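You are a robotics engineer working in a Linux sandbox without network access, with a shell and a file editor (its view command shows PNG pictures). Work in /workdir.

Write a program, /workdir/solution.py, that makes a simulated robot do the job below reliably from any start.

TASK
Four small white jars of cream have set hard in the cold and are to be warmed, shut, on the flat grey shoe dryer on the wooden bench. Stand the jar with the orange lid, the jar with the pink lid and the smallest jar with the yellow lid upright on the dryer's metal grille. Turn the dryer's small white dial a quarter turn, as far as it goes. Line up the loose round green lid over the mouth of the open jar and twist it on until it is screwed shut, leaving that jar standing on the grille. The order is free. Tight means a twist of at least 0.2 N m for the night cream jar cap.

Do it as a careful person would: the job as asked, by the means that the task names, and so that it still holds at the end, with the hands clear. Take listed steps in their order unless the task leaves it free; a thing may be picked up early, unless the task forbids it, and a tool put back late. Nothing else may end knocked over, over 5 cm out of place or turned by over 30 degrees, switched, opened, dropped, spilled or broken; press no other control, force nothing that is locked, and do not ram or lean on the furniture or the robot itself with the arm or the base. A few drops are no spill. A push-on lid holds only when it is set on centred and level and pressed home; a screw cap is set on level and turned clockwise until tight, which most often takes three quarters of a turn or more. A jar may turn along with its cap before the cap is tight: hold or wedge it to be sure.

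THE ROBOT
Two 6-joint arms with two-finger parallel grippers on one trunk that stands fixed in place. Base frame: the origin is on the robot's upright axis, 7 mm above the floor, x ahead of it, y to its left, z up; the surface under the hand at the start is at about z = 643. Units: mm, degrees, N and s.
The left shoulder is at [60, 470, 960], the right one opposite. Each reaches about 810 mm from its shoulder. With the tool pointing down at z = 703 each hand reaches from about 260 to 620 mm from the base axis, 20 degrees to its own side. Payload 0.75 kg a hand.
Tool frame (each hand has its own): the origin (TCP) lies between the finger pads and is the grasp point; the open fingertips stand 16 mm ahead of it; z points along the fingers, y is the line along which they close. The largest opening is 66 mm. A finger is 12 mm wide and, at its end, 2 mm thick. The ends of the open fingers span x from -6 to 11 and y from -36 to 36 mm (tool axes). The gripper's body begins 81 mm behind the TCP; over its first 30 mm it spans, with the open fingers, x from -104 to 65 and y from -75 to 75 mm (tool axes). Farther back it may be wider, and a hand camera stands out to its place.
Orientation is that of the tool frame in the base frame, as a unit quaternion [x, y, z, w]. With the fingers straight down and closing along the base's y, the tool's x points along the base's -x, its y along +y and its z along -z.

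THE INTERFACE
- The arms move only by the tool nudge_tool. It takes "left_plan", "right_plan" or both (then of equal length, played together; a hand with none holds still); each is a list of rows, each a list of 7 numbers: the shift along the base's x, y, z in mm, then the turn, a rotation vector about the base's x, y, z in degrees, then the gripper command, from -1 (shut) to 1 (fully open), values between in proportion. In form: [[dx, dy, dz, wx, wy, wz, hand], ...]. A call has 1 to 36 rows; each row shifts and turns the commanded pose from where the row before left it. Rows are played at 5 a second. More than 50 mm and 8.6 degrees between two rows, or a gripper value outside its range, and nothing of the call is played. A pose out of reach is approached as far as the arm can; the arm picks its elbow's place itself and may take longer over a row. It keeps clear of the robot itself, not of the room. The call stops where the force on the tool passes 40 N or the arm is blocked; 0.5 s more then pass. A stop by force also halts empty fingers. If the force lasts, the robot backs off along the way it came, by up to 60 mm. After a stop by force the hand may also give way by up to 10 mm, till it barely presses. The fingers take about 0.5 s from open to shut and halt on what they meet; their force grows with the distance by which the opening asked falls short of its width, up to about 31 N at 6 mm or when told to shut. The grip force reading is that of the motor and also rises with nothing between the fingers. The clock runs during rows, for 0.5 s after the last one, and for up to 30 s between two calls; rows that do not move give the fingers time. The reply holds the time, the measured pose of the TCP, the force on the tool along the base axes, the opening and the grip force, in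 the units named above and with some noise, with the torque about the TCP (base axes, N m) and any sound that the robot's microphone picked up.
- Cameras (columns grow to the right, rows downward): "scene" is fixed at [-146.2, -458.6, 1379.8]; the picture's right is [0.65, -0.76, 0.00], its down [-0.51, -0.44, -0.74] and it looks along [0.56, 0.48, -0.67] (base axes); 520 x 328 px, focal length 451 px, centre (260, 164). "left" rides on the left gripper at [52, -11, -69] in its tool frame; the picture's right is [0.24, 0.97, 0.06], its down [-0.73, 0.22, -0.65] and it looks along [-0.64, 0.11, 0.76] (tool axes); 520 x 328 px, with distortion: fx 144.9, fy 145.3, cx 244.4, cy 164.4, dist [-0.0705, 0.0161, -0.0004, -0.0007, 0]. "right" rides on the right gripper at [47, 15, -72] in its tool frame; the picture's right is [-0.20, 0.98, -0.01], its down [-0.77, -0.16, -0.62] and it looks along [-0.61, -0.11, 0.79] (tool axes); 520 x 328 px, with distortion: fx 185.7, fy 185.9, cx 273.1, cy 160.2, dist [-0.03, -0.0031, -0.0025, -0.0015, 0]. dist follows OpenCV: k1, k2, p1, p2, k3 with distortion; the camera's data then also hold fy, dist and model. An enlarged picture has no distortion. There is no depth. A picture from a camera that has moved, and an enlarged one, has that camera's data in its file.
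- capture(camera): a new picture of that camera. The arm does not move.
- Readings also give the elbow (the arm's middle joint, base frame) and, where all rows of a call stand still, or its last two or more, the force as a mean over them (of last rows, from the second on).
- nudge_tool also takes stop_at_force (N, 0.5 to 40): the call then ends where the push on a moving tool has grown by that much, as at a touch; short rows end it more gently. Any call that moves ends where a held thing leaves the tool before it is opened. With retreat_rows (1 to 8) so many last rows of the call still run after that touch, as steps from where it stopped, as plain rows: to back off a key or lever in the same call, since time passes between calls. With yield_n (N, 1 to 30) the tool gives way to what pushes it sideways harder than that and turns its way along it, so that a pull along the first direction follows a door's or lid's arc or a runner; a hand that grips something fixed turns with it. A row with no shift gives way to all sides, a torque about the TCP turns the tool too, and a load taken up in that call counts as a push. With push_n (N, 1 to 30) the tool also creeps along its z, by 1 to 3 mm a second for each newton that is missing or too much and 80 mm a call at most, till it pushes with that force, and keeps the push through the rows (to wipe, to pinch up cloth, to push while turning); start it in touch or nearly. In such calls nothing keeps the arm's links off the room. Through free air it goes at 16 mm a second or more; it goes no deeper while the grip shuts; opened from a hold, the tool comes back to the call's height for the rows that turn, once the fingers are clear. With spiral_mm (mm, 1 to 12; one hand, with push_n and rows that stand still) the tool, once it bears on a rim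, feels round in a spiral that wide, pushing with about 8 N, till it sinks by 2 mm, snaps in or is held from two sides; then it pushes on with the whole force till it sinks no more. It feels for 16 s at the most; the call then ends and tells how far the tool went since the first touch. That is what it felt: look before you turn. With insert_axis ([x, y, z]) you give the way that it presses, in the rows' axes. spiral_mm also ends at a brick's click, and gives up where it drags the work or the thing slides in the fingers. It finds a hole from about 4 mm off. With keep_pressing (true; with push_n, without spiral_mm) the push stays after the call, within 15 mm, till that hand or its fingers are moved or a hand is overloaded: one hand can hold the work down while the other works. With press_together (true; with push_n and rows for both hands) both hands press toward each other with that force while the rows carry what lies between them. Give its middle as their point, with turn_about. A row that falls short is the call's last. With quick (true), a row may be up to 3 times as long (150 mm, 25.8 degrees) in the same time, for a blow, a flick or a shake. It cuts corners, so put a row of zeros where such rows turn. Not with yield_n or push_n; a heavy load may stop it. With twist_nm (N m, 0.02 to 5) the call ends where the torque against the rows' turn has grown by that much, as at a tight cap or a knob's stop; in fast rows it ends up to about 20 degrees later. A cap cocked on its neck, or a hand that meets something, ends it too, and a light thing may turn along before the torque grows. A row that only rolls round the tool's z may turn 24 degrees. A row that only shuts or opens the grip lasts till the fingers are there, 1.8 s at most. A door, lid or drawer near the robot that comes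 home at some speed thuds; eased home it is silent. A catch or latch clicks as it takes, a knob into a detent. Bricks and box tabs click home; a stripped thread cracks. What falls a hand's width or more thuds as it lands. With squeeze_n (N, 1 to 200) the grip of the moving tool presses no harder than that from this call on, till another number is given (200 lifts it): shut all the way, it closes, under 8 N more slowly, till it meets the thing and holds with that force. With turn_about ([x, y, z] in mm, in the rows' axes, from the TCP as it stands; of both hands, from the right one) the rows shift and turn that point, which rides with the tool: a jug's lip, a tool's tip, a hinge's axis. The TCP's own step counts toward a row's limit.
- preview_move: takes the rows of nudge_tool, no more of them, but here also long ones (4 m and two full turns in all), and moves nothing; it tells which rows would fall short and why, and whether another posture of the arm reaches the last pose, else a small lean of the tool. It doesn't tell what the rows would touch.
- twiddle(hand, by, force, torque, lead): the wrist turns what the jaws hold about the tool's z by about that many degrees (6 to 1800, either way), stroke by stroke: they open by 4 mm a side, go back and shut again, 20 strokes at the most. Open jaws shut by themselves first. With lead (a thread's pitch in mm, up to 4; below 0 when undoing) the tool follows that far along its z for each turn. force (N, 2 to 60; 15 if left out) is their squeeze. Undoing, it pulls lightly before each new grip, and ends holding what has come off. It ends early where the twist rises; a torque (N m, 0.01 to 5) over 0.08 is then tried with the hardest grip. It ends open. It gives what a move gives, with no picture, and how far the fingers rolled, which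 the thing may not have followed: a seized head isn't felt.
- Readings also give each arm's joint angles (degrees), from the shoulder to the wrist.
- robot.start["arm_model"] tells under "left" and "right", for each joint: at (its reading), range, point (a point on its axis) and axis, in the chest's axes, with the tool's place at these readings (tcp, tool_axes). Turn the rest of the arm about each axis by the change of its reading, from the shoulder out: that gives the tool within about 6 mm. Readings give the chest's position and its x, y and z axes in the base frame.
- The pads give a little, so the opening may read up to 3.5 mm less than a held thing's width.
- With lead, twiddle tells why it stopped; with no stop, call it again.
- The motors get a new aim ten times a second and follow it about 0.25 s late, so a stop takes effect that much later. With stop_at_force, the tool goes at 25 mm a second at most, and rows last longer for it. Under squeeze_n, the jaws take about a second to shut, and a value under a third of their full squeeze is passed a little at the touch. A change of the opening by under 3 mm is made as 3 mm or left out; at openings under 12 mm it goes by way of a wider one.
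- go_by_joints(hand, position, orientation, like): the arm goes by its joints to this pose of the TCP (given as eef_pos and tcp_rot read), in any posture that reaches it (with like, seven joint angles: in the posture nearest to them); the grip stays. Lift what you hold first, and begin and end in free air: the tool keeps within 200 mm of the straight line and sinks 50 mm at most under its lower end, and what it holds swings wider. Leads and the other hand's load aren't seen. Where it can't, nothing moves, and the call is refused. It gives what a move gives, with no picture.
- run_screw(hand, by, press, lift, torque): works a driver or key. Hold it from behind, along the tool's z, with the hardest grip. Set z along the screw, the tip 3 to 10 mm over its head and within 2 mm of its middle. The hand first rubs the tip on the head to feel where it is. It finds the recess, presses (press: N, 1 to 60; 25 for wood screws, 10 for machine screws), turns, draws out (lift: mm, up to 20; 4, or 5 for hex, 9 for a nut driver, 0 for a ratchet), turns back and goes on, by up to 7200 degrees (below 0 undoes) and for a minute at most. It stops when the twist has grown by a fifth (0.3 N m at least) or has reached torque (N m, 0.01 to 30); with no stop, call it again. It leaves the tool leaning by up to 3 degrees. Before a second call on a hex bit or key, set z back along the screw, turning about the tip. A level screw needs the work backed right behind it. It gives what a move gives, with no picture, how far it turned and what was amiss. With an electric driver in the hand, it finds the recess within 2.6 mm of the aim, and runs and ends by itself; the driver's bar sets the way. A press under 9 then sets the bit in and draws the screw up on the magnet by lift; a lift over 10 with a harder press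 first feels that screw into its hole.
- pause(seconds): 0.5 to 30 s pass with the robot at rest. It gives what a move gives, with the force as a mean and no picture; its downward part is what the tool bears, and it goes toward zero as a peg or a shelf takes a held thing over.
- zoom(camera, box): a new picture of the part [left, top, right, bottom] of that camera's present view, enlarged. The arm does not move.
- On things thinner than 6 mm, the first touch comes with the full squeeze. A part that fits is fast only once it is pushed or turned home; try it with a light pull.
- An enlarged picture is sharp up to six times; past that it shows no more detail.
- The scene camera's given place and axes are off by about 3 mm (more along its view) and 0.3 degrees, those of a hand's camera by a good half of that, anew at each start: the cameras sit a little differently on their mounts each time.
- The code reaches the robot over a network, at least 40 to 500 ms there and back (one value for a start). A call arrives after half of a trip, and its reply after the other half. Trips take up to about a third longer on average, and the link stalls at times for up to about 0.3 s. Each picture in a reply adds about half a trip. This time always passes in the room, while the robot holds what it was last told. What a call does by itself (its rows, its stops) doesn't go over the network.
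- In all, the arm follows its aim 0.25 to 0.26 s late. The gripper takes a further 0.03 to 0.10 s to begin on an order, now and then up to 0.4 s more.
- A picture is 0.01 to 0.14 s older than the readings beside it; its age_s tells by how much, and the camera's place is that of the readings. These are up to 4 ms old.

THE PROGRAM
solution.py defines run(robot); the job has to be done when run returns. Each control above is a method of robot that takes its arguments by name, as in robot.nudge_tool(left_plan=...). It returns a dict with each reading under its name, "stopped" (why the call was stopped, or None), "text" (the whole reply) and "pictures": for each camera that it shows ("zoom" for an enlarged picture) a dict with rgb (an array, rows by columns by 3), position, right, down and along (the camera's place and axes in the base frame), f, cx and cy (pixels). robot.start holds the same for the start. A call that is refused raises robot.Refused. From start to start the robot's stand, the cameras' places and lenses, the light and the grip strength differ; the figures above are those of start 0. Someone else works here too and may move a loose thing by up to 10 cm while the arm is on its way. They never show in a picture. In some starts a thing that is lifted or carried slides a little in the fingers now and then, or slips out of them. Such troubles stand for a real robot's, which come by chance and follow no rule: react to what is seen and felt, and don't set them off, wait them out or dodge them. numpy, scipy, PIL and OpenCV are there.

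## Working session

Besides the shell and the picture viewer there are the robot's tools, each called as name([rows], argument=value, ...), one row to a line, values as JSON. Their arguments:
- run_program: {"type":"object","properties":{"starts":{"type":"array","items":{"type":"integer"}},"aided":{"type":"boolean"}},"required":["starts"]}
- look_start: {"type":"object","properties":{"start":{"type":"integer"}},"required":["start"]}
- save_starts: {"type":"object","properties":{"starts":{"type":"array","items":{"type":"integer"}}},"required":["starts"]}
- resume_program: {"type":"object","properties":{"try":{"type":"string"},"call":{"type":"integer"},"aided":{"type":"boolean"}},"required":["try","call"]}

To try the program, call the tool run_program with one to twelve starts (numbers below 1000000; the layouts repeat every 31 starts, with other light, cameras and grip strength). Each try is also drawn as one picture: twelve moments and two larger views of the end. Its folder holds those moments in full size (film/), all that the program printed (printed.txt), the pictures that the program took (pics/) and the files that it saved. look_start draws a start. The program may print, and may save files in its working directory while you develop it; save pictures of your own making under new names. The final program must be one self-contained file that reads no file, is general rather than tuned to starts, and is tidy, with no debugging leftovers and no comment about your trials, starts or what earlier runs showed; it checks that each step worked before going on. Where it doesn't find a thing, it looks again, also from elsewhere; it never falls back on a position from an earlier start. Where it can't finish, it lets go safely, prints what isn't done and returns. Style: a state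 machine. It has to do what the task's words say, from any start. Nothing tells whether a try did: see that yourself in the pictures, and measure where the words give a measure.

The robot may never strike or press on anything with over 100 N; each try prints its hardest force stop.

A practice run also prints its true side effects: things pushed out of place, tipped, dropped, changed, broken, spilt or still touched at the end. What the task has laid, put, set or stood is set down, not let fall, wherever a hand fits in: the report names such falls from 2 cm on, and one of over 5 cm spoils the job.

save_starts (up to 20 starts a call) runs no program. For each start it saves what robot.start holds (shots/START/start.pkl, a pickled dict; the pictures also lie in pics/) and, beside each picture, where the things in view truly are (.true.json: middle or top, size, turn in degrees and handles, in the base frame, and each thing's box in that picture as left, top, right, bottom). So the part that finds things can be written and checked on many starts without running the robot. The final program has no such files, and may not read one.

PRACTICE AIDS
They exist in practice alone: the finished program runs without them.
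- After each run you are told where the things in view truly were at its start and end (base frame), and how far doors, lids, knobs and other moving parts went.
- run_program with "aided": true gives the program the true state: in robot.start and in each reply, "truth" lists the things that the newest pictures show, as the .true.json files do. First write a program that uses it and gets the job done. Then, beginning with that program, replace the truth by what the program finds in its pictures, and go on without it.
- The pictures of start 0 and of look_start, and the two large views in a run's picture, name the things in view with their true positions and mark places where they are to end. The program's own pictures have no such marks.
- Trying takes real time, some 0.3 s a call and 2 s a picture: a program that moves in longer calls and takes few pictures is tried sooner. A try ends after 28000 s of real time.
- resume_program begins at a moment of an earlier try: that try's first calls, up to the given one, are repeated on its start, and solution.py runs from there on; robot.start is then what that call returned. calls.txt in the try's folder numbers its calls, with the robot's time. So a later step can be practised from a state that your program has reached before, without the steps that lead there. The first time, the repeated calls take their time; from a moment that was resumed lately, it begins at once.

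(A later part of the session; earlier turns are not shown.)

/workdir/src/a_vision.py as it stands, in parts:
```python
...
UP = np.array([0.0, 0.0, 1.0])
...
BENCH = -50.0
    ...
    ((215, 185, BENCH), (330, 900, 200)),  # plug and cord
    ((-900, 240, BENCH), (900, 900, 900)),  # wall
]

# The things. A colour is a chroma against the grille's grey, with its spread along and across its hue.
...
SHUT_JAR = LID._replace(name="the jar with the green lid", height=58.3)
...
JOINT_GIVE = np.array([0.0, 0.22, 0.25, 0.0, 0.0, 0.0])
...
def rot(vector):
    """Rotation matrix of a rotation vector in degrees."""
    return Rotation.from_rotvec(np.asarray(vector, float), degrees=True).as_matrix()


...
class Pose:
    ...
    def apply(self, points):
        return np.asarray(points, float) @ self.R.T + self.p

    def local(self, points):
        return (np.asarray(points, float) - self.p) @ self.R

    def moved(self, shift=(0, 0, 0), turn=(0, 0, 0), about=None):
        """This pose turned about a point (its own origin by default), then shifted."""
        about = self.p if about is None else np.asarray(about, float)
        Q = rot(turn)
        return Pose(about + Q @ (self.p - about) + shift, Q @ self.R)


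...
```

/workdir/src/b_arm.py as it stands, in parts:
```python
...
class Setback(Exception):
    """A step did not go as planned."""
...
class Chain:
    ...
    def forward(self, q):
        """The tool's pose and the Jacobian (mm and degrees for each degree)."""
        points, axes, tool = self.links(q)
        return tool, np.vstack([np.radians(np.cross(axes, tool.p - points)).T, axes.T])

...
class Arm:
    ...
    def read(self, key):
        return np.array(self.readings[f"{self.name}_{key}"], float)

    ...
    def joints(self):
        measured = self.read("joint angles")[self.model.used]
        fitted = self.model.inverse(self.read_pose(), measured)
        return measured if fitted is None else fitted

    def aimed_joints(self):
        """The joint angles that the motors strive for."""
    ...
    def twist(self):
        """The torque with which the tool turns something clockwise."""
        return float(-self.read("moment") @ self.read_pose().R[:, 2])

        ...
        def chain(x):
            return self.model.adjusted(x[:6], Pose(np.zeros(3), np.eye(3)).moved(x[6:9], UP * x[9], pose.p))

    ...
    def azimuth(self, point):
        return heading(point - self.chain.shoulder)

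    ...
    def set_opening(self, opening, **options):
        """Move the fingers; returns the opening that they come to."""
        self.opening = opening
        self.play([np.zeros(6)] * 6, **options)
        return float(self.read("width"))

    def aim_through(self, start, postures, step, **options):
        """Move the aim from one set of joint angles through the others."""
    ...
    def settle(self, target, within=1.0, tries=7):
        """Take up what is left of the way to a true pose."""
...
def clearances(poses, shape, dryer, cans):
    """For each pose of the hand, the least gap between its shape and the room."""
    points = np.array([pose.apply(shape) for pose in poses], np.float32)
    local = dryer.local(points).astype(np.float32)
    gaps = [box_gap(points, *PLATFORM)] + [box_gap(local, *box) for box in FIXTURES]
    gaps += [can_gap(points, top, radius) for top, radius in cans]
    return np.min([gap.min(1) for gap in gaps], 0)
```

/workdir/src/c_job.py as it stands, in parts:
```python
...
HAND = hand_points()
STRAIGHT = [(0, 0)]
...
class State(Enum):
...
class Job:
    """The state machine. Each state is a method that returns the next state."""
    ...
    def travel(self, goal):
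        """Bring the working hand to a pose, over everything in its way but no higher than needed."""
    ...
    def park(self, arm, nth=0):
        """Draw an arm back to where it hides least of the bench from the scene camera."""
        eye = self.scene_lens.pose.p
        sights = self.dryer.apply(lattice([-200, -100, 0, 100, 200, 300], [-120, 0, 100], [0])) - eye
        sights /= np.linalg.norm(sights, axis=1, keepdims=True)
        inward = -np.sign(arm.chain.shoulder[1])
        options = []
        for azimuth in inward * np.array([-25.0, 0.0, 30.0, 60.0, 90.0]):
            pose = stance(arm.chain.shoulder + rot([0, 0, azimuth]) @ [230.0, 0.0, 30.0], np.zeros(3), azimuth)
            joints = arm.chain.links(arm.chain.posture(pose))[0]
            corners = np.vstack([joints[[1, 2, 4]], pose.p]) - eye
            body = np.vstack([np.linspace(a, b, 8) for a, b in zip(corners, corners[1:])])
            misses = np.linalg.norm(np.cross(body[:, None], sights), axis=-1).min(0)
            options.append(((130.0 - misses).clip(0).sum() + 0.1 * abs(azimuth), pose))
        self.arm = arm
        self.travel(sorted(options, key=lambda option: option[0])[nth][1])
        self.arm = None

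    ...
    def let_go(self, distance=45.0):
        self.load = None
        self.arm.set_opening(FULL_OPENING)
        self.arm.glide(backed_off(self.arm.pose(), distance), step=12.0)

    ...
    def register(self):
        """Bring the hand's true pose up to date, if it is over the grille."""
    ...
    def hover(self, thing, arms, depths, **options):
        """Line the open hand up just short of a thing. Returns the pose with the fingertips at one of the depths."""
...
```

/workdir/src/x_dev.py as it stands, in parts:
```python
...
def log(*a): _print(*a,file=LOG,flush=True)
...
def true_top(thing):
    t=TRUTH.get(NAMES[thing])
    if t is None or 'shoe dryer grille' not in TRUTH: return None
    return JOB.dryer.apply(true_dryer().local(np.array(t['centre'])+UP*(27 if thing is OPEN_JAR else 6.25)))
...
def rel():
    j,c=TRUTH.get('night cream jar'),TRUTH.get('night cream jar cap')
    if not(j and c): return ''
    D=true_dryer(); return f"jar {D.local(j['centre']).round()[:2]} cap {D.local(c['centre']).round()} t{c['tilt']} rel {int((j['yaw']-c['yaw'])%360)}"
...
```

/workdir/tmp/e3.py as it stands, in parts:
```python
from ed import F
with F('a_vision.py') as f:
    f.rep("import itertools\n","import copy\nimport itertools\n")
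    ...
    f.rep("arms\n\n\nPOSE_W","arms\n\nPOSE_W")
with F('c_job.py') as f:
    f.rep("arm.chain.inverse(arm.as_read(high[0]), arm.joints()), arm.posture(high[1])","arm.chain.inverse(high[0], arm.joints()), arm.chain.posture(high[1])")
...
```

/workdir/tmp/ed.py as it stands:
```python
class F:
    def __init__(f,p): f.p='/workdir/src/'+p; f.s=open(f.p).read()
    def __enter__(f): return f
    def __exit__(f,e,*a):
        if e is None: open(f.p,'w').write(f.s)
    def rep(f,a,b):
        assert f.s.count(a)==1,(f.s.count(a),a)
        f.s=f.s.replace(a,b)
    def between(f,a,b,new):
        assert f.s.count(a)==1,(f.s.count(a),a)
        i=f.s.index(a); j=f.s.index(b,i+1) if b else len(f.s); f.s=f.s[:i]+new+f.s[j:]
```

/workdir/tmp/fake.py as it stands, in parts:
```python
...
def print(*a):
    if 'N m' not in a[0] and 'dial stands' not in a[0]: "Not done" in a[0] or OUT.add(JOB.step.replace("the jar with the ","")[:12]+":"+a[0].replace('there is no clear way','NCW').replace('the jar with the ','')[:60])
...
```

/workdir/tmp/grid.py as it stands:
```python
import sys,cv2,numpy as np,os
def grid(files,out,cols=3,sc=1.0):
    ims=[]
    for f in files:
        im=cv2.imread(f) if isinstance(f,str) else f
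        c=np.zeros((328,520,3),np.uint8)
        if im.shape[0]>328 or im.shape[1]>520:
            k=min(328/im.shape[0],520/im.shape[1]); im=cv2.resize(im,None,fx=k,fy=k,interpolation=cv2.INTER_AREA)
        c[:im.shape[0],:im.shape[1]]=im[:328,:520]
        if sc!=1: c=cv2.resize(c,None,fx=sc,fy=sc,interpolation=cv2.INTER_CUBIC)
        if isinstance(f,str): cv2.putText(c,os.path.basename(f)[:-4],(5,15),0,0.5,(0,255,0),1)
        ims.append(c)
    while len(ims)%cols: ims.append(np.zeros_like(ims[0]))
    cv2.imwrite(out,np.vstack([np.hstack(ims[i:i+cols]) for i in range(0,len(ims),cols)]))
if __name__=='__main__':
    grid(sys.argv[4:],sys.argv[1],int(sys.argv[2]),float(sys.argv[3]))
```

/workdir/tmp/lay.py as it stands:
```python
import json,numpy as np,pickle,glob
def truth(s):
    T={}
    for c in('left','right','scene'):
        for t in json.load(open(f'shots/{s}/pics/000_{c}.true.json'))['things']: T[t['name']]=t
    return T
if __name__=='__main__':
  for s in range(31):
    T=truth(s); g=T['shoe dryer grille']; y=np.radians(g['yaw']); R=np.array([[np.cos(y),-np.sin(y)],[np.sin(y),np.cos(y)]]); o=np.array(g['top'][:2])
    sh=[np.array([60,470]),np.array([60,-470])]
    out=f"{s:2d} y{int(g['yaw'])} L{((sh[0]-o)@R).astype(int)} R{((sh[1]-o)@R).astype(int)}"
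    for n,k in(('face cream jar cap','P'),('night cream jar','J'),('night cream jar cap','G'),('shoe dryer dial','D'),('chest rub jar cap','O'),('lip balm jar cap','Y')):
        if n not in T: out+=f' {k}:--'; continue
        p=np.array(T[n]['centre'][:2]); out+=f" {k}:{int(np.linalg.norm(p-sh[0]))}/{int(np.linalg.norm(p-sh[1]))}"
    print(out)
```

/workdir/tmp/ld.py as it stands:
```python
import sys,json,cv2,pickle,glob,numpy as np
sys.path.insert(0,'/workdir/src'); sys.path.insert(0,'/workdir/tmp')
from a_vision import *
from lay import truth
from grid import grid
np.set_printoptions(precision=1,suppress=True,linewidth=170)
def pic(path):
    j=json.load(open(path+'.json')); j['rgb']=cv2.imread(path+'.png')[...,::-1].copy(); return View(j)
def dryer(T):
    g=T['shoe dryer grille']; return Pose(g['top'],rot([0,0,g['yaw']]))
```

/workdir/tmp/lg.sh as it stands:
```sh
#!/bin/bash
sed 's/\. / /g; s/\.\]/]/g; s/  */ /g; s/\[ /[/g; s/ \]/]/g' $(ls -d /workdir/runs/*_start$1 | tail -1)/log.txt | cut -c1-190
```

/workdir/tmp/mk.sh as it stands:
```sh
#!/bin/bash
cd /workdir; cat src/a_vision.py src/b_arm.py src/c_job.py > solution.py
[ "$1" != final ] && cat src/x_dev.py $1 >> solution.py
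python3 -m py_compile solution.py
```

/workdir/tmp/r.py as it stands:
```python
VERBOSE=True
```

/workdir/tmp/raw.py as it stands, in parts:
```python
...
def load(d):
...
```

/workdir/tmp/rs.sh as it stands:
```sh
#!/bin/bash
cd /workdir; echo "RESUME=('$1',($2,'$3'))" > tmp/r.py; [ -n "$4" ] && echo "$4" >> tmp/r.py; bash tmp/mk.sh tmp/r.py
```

```bash
cd /workdir && ls runs/029_start48/film | head -20 | tr '\n' ' '; python3 tmp/grid.py tmp/g.png 3 1 runs/029_start48/pics/000_left.png $(ls runs/029_start48/film/* | sed -n '1p;3p'); for s in 47 42; do bash tmp/lg.sh $s | grep "^ stroke" | cut -c1-90; done; python3 - <<'E'
import sys; sys.path.insert(0,'tmp')
from ld import *
for s in range(31):
    T=truth(s); D=dryer(T); st=pickle.load(open(f'shots/{s}/start.pkl','rb'))
    print(s,'base',D.local([0,0,0])[:2].round(),'yaw',T['shoe dryer grille']['yaw'],'L',np.round(st['left_eef_pos']),D.local(st['left_eef_pos'])[:2].round(),'sh',D.local([60,470,0])[:2].round(),'R',np.round(st['right_eef_pos']),D.local(st['right_eef_pos'])[:2].round())
E
```

```text
00_0s.png 01_8s.png 02_33s.png 03_57s.png 04_80s.png 05_106s.png 06_126s.png 07_157s.png 08_197s.png 09_244s.png 10_302s.png 11_362s.png  stroke -0.04 jar [-86 -92] cap [-86 -92 52] t0 rel 162
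 stroke jar [-84 -94] cap [-84 -94 51] t0 rel 167
 stroke 0.13 jar [-78 -98] cap [-78 -98 51] t0 rel 169
 stroke 0.17 0.16 0.22 0.21 jar [-73 -104] cap [-73 -104 51] t0 rel 171
 stroke 0.12 0.14 0.20 jar [-69 -111] cap [-69 -111 51] t0 rel 171
 stroke 0.09 0.23 0.18 0.23 jar [-70 -114] cap [-70 -114 51] t0 rel 173
 stroke 0.16 0.22 0.17 jar [-70 -118] cap [-70 -118 51] t0 rel 173
 stroke 0.08 0.16 0.14 jar [-70 -120] cap [-70 -120 51] t0 rel 173
 stroke 0.08 0.17 0.26 jar [-66 -123] cap [-66 -123 51] t0 rel 173
 stroke 0.21 0.17 0.17 0.14 jar [-68 -129] cap [-68 -129 51] t0 rel 173
 stroke 0.08 0.21 0.14 0.26 jar [-69 -136] cap [-69 -136 51] t0 rel 173
 stroke 0.15 0.22 0.17 0.23 jar [-70 -142] cap [-70 -142 51] t0 rel 174
 stroke 0.11 0.20 jar [-65 -145] cap [-65 -145 51] t0 rel 174
 stroke 0.10 0.14 0.16 jar [-62 -150] cap [-62 -150 51] t0 rel 174
 stroke 0.08 0.14 jar [-57 -153] cap [-57 -153 51] t0 rel 174
 stroke 0.21 0.20 0.27 0.16 jar [100 -46] cap [-55 -165 51] t7 rel 2
 stroke 0.01 jar [-4 -99] cap [-4 -99 52] t0 rel 176
 stroke 0.17 0.34 0.30 jar [-5 -105] cap [-5 -105 52] t0 rel 191
 stroke 0.28 0.34 jar [-4 -111] cap [-4 -111 52] t0 rel 191
 stroke 0.32 0.34 jar [-2 -116] cap [-2 -116 52] t0 rel 192
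 stroke 0.29 0.38 jar [2 -121] cap [2 -121 51] t0 rel 193
 stroke 0.31 0.34 0.19 jar [-1 -125] cap [-1 -125 51] t0 rel 193
 stroke 0.31 0.36 jar [2 -131] cap [2 -131 51] t0 rel 193
 stroke 0.25 0.30 jar [2 -134] cap [2 -134 51] t0 rel 194
 stroke 0.34 0.36 0.30 0.35 jar [-1 -137] cap [-1 -137 51] t0 rel 193
0 base [ -94. -486.] yaw -85.0 L [405. 102. 888.] [-160.  -74.] sh [-557. -385.] R [ 469. -345.  880.] [291. -49.]
1 base [ -91. -484.] yaw -83.0 L [414.  54. 904.] [-94. -66.] sh [-550. -367.] R [ 376. -280.  889.] [ 233. -145.]
2 base [-127. -478.] yaw -89.0 L [417.  16. 892.] [-136.  -60.] sh [-596. -410.] R [ 432. -410.  914.] [291. -53.]
3 base [-115. -417.] yaw -86.0 L [417.  17. 887.] [-104.    0.] sh [-580. -324.] R [ 340. -314.  893.] [ 221. -100.]
4 base [ -82. -481.] yaw -93.0 L [289. -13. 950.] [ -84. -192.] sh [-554. -446.] R [ 314. -329.  948.] [ 230. -150.]
5 base [  93. -786.] yaw -47.0 L [384. 430. 920.] [  41. -212.] sh [-210. -421.] R [287.  29. 866.] [ 268. -556.]
6 base [  17. -709.] yaw -129.0 L [284. -50. 862.] [-123. -457.] sh [-386. -958.] R [ 296. -464.  976.] [ 191. -187.]
7 base [-202. -628.] yaw -91.0 L [354.  12. 996.] [-220. -274.] sh [-673. -576.] R [ 320. -365.  926.] [ 158. -302.]
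8 base [  59. -753.] yaw -130.0 L [287. -31. 896.] [-102. -514.] sh [ -340. -1009.] R [ 313. -411.  989.] [ 173. -250.]
9 base [-233. -588.] yaw -93.0 L [287. -26. 883.] [-221. -300.] sh [-705. -553.] R [ 298. -332.  923.] [  84. -273.]
10 base [-201. -633.] yaw -88.0 L [289.   2. 903.] [-193. -344.] sh [-669. -557.] R [ 408. -440.  898.] [ 253. -241.]
11 base [-245. -648.] yaw -89.0 L [286. -42. 942.] [-198. -363.] sh [-714. -580.] R [ 188. -804.  894.] [ 562. -473.]
12 base [  74. -680.] yaw -129.0 L [354. -12. 957.] [-140. -398.] sh [-329. -929.] R [ 303. -446.  914.] [ 230. -164.]
13 base [  98. -830.] yaw -40.0 L [349. 460. 983.] [  70. -253.] sh [-158. -431.] R [287.  27. 864.] [ 301. -625.]
14 base [-128. -439.] yaw -84.0 L [413.  59. 892.] [-143.  -22.] sh [-589. -330.] R [ 393. -328.  889.] [240. -82.]
15 base [-286. -614.] yaw -96.0 L [285. -45. 879.] [-271. -327.] sh [-760. -604.] R [ 330. -398.  975.] [  75. -244.]
16 base [  59. -844.] yaw -139.0 L [288. -12. 943.] [-151. -645.] sh [ -295. -1159.] R [ 289. -336.  979.] [  62. -401.]
17 base [-320. -554.] yaw -87.0 L [288. -10. 859.] [-295. -267.] sh [-787. -469.] R [ 332. -375.  976.] [  72. -242.]
18 base [-131. -429.] yaw -95.0 L [286. -34. 854.] [-122. -141.] sh [-605. -410.] R [ 323. -341.  903.] [181. -78.]
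19 base [-202. -625.] yaw -96.0 L [284. -48. 860.] [-184. -337.] sh [-676. -614.] R [ 249. -378.  974.] [ 148. -338.]
20 base [-248. -556.] yaw -89.0 L [284. -52. 927.] [-191. -272.] sh [-717. -488.] R [ 174. -809.  884.] [ 565. -396.]
21 base [-116. -478.] yaw -94.0 L [288. -22. 924.] [-114. -189.] sh [-589. -451.] R [ 352. -386.  893.] [ 244. -100.]
22 base [ -65. -825.] yaw -131.0 L [289.  -8. 941.] [-249. -601.] sh [ -459. -1088.] R [ 366. -428.  924.] [  19. -268.]
23 base [  15. -730.] yaw -130.0 L [289.  -3. 937.] [-169. -507.] sh [-384. -986.] R [ 320. -490.  934.] [ 185. -170.]
24 base [ -86. -443.] yaw -86.0 L [283.  60. 882.] [-126. -156.] sh [-551. -350.] R [ 346. -341.  914.] [ 279. -122.]
25 base [-151. -457.] yaw -88.0 L [354.  -6. 969.] [-133. -104.] sh [-619. -381.] R [ 342. -463.  896.] [ 324. -131.]
26 base [ -98. -506.] yaw -88.0 L [350.  49. 982.] [-135. -154.] sh [-565. -430.] R [ 377. -342.  965.] [ 257. -141.]
27 base [  17. -719.] yaw -130.0 L [353.  -8. 958.] [-204. -444.] sh [-381. -975.] R [ 328. -395.  894.] [ 109. -214.]
28 base [-100. -447.] yaw -86.0 L [285.  50. 877.] [-130. -159.] sh [-565. -354.] R [ 377. -296.  893.] [221. -91.]
29 base [-143. -466.] yaw -90.0 L [416.  20. 872.] [-162.  -50.] sh [-613. -406.] R [ 373. -371.  880.] [228. -93.]
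30 base [ -91. -506.] yaw -90.0 L [354.   2. 980.] [ -93. -152.] sh [-561. -446.] R [ 353. -294.  927.] [ 203. -153.]
```

View /workdir/tmp/g.png

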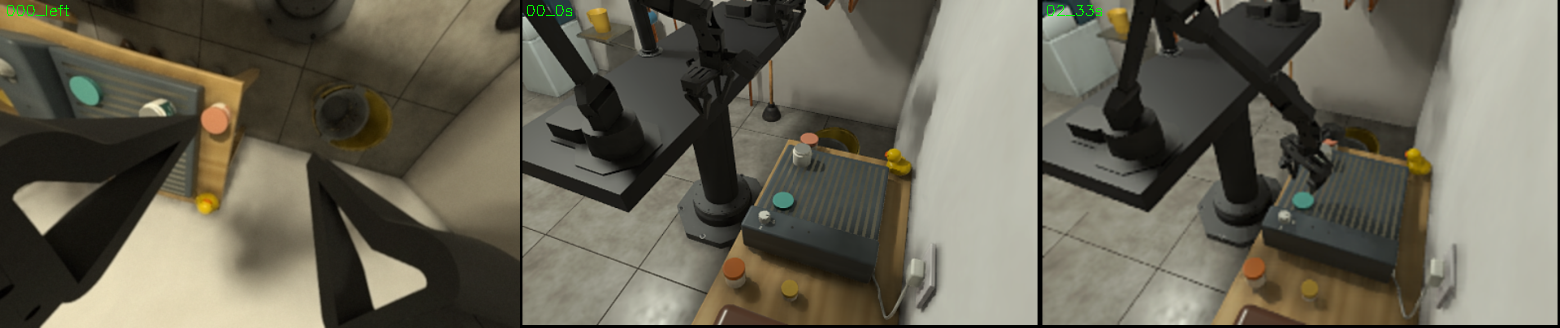

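```bash
cd /workdir && for d in runs/029_*; do echo -n "$(basename $d|cut -c10-):$(( ($(grep '^  stroke' $d/log.txt | head -9 | tail -1 | grep -o '[0-9]*$') - $(grep 'hook miss' $d/log.txt | tail -1 | grep -o '[0-9]*$') + 360) % 360 )) "; done; echo; grep "== TIGHTEN" runs/029_start47/log.txt runs/029_start42/log.txt runs/029_start33/log.txt| awk -F: '!s[$1]++'
cat > tmp/e4.py <<'E'
from ed import F
with F('a_vision.py') as f:
    f.rep('''    ((-900, 240, BENCH), (900, 900, 900)),  # wall
''','''    ((-900, 240, BENCH), (900, 900, 900)),  # wall
    ((-2000, -600, -900), (-720, 900, 900)),  # the room's side, where the water heater hangs
''')
with F('c_job.py') as f:
    f.rep('''            options.append(((130.0 - misses).clip(0).sum() + 0.1 * abs(azimuth), pose))
        self.arm = arm
        self.travel(sorted(options, key=lambda option: option[0])[nth][1])
''','''            if clearances([pose], HAND, self.dryer, [])[0] > 10.0:
                options.append(((130.0 - misses).clip(0).sum() + abs(azimuth - arm.azimuth(arm.pose().p)), pose))
        if options:
            self.arm = arm
            self.travel(sorted(options, key=lambda option: option[0])[nth % len(options)][1])
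''')
E
cd tmp; python3 e4.py; cd ..
cat > tmp/x1.py <<'E'
def tighten(self):
  arm=self.arm
  log('axis6',arm.chain.tool.local(arm.chain.points[5]))
  for lat,bias,force in ((0.12,0,28),(0.12,0,28),(0,0,28),(0,0,28),(0,.2,28),(0,.2,28),(0,.4,28)):
    pose = self.hover(SHUT_JAR, self.arms, (0.0,), leans=STRAIGHT, roll=40.)
    pose=pose.moved(pose.R[:,0]*3.4)
    arm.set_opening(45.)
    arm.settle(pose.moved(UP * 2.0), 0.6,tries=5)
    A=rot([0,0,arm.azimuth(pose.p)]); p0=arm.pose().apply([0,0,16]); j0=true_top(SHUT_JAR)
    def bear(force,turn=0.,hold=None,s=arm):
        q, start = s.joints(), s.aimed_joints()
        lack = (UP * force - s.read("force")) * [lat, lat, 0.7]
        lack=lack-A[:,0]*bias*lack[2]
        change = -JOINT_GIVE * (lack @ np.degrees(s.chain.forward(q)[1][:3])) / 1000
        if hold is not None:
            trim = 0.8 * s.trim + 0.35 * (hold - q) * (JOINT_GIVE == 0)
            change, s.trim = change + trim - s.trim, trim
        else: s.trim = np.zeros(6)
        change[5] = turn * (s.chain.axes[5] @ s.chain.tool.R[:, 2])
        s.lag = np.zeros(6)
        st=s.aim_through(start, np.linspace(start, start + change, 6)[1:], 5.0)
        log('   X',turn,'d',(s.pose().apply([0,0,16])-p0)@A,'F',(s.read('force')@A).round(),'tw %.2f'%s.twist(),'off',(s.aimed_joints()-s.joints())[[0,1,2,4]])
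        if st: raise Setback(st)
    log('X',lat,bias,force,'off',(arm.aimed_joints()-arm.joints())[[0,1,2,4]])
    try:
        bear(10.0); posture = arm.joints()
        for f in (.65,.95): bear(f*force, hold=posture)
        for i in range(6): bear(force,12.,posture)
        for f in (0.0, -5.0): arm.bear(f)
    except Setback: pass
    arm.settle(pose.moved(UP * 14.0), 4.0); self.let_go(20.); self.register()
    log('X jar moved',(true_top(SHUT_JAR)-j0)@A,rel())
  return State.END
Job.tighten=tighten
E
```

```text
33:261 35:260 38:260 39:260 40:262 42:260 43:260 45:262 46:261 47:261 48:260 50:260 
runs/029_start47/log.txt:== TIGHTEN call 59 t 69.7 cpu 4
runs/029_start42/log.txt:== TIGHTEN call 95 t 119.6 cpu 4
runs/029_start33/log.txt:== TIGHTEN call 60 t 69.8 cpu 3
```

```bash
cd /workdir && bash tmp/rs.sh 029_start47 59 TIGHTEN "$(cat tmp/x1.py)"
```

```text
(no output)
```

resume_program(try="029_start47", call=59, aided=true)

```text
start 47: the program ran to its end; ended at 348 s after 213 calls; force stops 1, the hardest at 40 N; side effects: none; picture: runs/030_start47/film.png
truly, at the start (base frame, mm): chest rub jar middle [278.0, -695.0, 685.0], turned 138.0 degrees; shoe dryer grille top [598.0, -598.0, 710.0], turned -139.0 degrees; lip balm jar middle [350.0, -776.0, 674.0], turned 149.0 degrees; face cream jar middle [672.0, -392.0, 684.0], turned 119.0 degrees; shoe dryer dial middle [386.0, -637.0, 759.0], turned to 0.0 degrees (shut 0.0, open 90.0); night cream jar middle [596.0, -474.0, 737.0], turned 131.0 degrees; night cream jar cap middle [468.0, -586.0, 716.0], turned 131.0 degrees; chest rub jar cap middle [278.0, -695.0, 708.0], turned 138.0 degrees
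truly, at the end (base frame, mm): chest rub jar middle [278.0, -695.0, 685.0], turned 138.0 degrees; shoe dryer grille top [598.0, -598.0, 710.0], turned -139.0 degrees; lip balm jar middle [350.0, -776.0, 674.0], turned 149.0 degrees; face cream jar middle [672.0, -392.0, 684.0], turned 119.0 degrees; shoe dryer dial middle [387.0, -637.0, 759.0], turned to 0.0 degrees (shut 0.0, open 90.0); night cream jar middle [583.0, -485.0, 737.0], turned 77.0 degrees; night cream jar cap middle [583.0, -485.0, 761.0], turned -95.0 degrees; face cream jar cap middle [672.0, -392.0, 706.0], turned 119.0 degrees; shoe dryer middle [572.0, -621.0, 705.0], turned -139.0 degrees; rubber duck middle [837.0, -584.0, 697.0], turned 147.0 degrees; chest rub jar cap middle [278.0, -695.0, 708.0], turned 138.0 degrees; lip balm jar cap middle [350.0, -776.0, 686.0], turned 149.0 degrees
truly, parts that move: shoe dryer dial turns from 0 (shut) to 90 (open) degrees: 0 at the start, 0 to 0 on the way, 0 at the end
```

```bash
cd /workdir && bash tmp/lg.sh 47 | grep "X\|axis6" | cut -c1-110
```

```text
axis6 [0 -0 -95]
X 0.12 0 28 off [-0.1 -2.9 -0.2 -0.2]
 X 0.0 d [-1.4 -0.3 -2.4] F [20 1 1] tw -0.05 off [-0.1 -1.3 0.1 0.4]
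 X 0.0 d [-1.6 -0.4 -2.5] F [14 1 9] tw -0.09 off [-0.1 0.1 0.6 0.5]
 X 0.0 d [-2.6 -0.5 -2.2] F [15 2 17] tw -0.09 off [-0 1.8 0.9 0.7]
 X 12.0 d [-3.5 -0.6 -2.7] F [2 1 22] tw -0.07 off [-0.1 2.6 1.3 0.6]
 X 12.0 d [-4 -0.3 -2.7] F [-2 0 3] tw -0.17 off [0 0 0 0]
X jar moved [-2 0 0] jar [-84 -93] cap [-84 -93 52] t0 rel 162
X 0.12 0 28 off [0.4 -1.9 0.3 -0.3]
 X 0.0 d [-2.5 -0 -2] F [14 0 -2] tw 0.01 off [0.3 -0.5 0.4 -0.1]
 X 0.0 d [-6.3 -0.2 -5.3] F [9 0 5] tw -0.03 off [0.4 1.1 0.6 -0.1]
 X 0.0 d [-6.5 -0.5 -5.8] F [25 1 19] tw -0.15 off [0.4 3 1.1 0.3]
 X 12.0 d [-9.3 -1 -5.7] F [21 -0 27] tw 0.10 off [0.3 3.7 1.2 -0.2]
 X 12.0 d [-9.5 -0.4 -5.9] F [18 -1 27] tw 0.17 off [0.2 3.8 0.9 -0.1]
 X 12.0 d [-10.7 1.6 -5.9] F [8 -1 27] tw 0.25 off [-0 3.8 0.6 -0.3]
 X 12.0 d [-11.6 4.2 -5.8] F [-5 -0 29] tw 0.21 off [-0.4 3.7 0.7 -0.7]
 X 12.0 d [-11.9 6.3 -5.6] F [-7 3 29] tw 0.18 off [-0.8 3.8 0.6 -0.9]
 X 12.0 d [-11.5 7.4 -5.4] F [-24 2 25] tw 0.12 off [-1.2 3.7 0.8 -1.1]
X jar moved [-3 -3 -1] jar [-79 -92] cap [-79 -92 51] t0 rel 170
X 0 0 28 off [0.3 -1.5 -0 0.1]
 X 0.0 d [-3 -0.2 -1.6] F [14 0 0] tw -0.03 off [0.3 -0.2 0.5 -0.3]
 X 0.0 d [-5.1 -0.3 -3.8] F [16 0 9] tw -0.09 off [0.3 1.5 0.5 0.3]
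 X 0.0 d [-6.1 -0.3 -3.6] F [21 1 18] tw -0.11 off [0.3 3.2 0.8 0.8]
 X 12.0 d [-9.5 -1.7 -3.8] F [7 -1 26] tw 0.02 off [0.3 4.2 0.9 0.6]
 X 12.0 d [-12.1 -1.9 -3.9] F [3 -1 29] tw 0.13 off [0.2 4.5 0.8 0.3]
 X 12.0 d [-13.1 -0.4 -4.1] F [12 -1 30] tw 0.21 off [0 4.4 0.7 -0.1]
 X 12.0 d [-14 2 -4] F [-4 -0 32] tw 0.22 off [-0.2 4.2 0.7 -0.6]
 X 12.0 d [-14 4.8 -4.1] F [-15 2 29] tw 0.25 off [-0.5 3.9 0.7 -0.9]
 X 12.0 d [-13.5 6.2 -3.7] F [-15 3 27] tw 0.19 off [-0.9 3.7 0.9 -1.4]
X jar moved [-6 -3 0] jar [-72 -94] cap [-72 -94 51] t0 rel 172
X 0 0 28 off [0.4 1 -0.7 -0.1]
 X 0.0 d [-0.5 0 -2.3] F [-3 -1 6] tw -0.01 off [0.4 1.4 -0.4 0]
 X 0.0 d [-0.5 -0.1 -2.4] F [-1 -1 13] tw -0.04 off [0.4 2.4 0.2 0.1]
 X 0.0 d [-0.7 -0.2 -2.5] F [14 -0 21] tw -0.12 off [0.4 3.5 0.9 -0]
 X 12.0 d [-1.4 -0.6 -2.9] F [16 -1 27] tw 0.14 off [0.3 4 1.1 -0.1]
 X 12.0 d [-2.7 -0.2 -2.8] F [7 -1 30] tw 0.20 off [0.2 4.1 1.1 -0.4]
 X 12.0 d [-2.8 1.4 -2.9] F [17 0 31] tw 0.21 off [0.1 4.1 0.8 -0.4]
 X 12.0 d [-3.3 3.3 -3] F [-4 0 29] tw 0.11 off [-0.3 4 0.5 -0.3]
 X 12.0 d [-4.4 5.2 -2.6] F [-10 1 25] tw 0.15 off [-0.6 3.8 0.6 -0.8]
 X 12.0 d [-4.7 6.3 -2.5] F [-15 3 27] tw 0.19 off [-0.9 4.1 0.6 -0.9]
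X jar moved [1 0 0] jar [-73 -93] cap [-73 -93 51] t0 rel 172
X 0 0.2 28 off [0.4 -1.9 0.9 -0.8]
 X 0.0 d [-5.1 -0.4 -3.7] F [4 0 -2] tw -0.01 off [0.4 -0.4 0.2 -0.4]
 X 0.0 d [-5.2 -0.5 -3.7] F [21 1 8] tw -0.08 off [0.4 1.3 0.6 0.1]
 X 0.0 d [-5.9 -0.5 -3.7] F [11 0 14] tw -0.14 off [0.4 2.9 0.8 0.5]
 X 12.0 d [-8.7 -1.3 -4.1] F [24 -1 27] tw 0.08 off [0.4 3.9 1.3 0.1]
 X 12.0 d [-10.3 -0.6 -4.1] F [14 -1 30] tw 0.09 off [0.2 4.1 1 -0.1]
 X 12.0 d [-11.5 0.7 -4.2] F [13 -0 30] tw 0.24 off [0.1 3.9 1 -0.6]
 X 12.0 d [-12.1 2.8 -4] F [6 1 29] tw 0.17 off [-0.2 4 0.6 -0.6]
 X 12.0 d [-12.9 4.9 -3.6] F [-20 0 25] tw 0.04 off [-0.5 3.8 0.7 -1.1]
 X 12.0 d [-12.9 7 -3.7] F [-20 3 27] tw 0.25 off [-1 4 0.9 -1.4]
X jar moved [-6 -2.1 0] jar [-67 -95] cap [-67 -95 51] t0 rel 173
X 0 0.2 28 off [0.5 0.5 -0.6 -0]
 X 0.0 d [-1.4 0.6 -2.1] F [9 0 3] tw -0.00 off [0.4 1.2 -0.7 0.3]
 X 0.0 d [-2.2 0.2 -2.4] F [8 -1 12] tw -0.04 off [0.4 2.4 -0.2 0.1]
 X 0.0 d [-2.3 0.2 -2.5] F [6 -0 19] tw -0.08 off [0.4 3.4 0.5 -0.1]
 X 12.0 d [-2.6 0.4 -2.7] F [15 1 27] tw 0.14 off [0.3 4.1 0.6 -0]
 X 12.0 d [-3.2 0.6 -2.7] F [-0 -2 28] tw 0.14 off [0.3 4.2 0.8 -0.4]
 X 12.0 d [-3.7 1.9 -3] F [-1 -1 30] tw 0.14 off [0.1 4.3 0.4 -0.2]
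 X 12.0 d [-4.6 3.2 -3] F [-6 -0 28] tw 0.15 off [-0.1 4.2 0.4 -0.5]
 X 12.0 d [-4.8 5.6 -2.6] F [-12 1 28] tw 0.18 off [-0.6 4.2 0.3 -0.5]
 X 12.0 d [-5.9 7 -2.6] F [-20 2 25] tw 0.07 off [-0.9 4.1 0.3 -1]
X jar moved [-1 -2 0] jar [-65 -95] cap [-65 -95 51] t0 rel 172
X 0 0.4 28 off [0.5 -1.3 0.3 -0.4]
 X 0.0 d [-2.2 -0.1 -2.1] F [17 -1 -0] tw -0.02 off [0.4 0 0.2 -0.1]
 X 0.0 d [-2.3 -0.2 -2.2] F [8 -2 7] tw -0.10 off [0.5 1.3 0.6 -0.1]
 X 0.0 d [-2.6 -0.2 -2.2] F [24 -1 16] tw -0.09 off [0.4 3 0.5 0.4]
 X 12.0 d [-6.2 -0.8 -2.4] F [2 -0 23] tw 0.15 off [0.3 3.8 0.7 -0.2]
 X 12.0 d [-6.7 -0 -2.8] F [8 -2 29] tw 0.23 off [0.3 4.2 0.8 -0.4]
 X 12.0 d [-7.2 1.3 -2.7] F [5 -0 31] tw 0.28 off [0.1 4.2 0.7 -0.6]
 X 12.0 d [-7.3 3.6 -2.6] F [6 1 29] tw 0.20 off [-0.3 4.1 0.5 -0.6]
 X 12.0 d [-7.6 5.5 -2] F [-10 1 25] tw 0.08 off [-0.6 4 0.5 -0.8]
 X 12.0 d [-8.6 6.7 -2.2] F [-18 2 28] tw 0.13 off [-0.9 4.1 0.9 -1.5]
X jar moved [-2 -1 0] jar [-63 -95] cap [-63 -95 51] t0 rel 172
```

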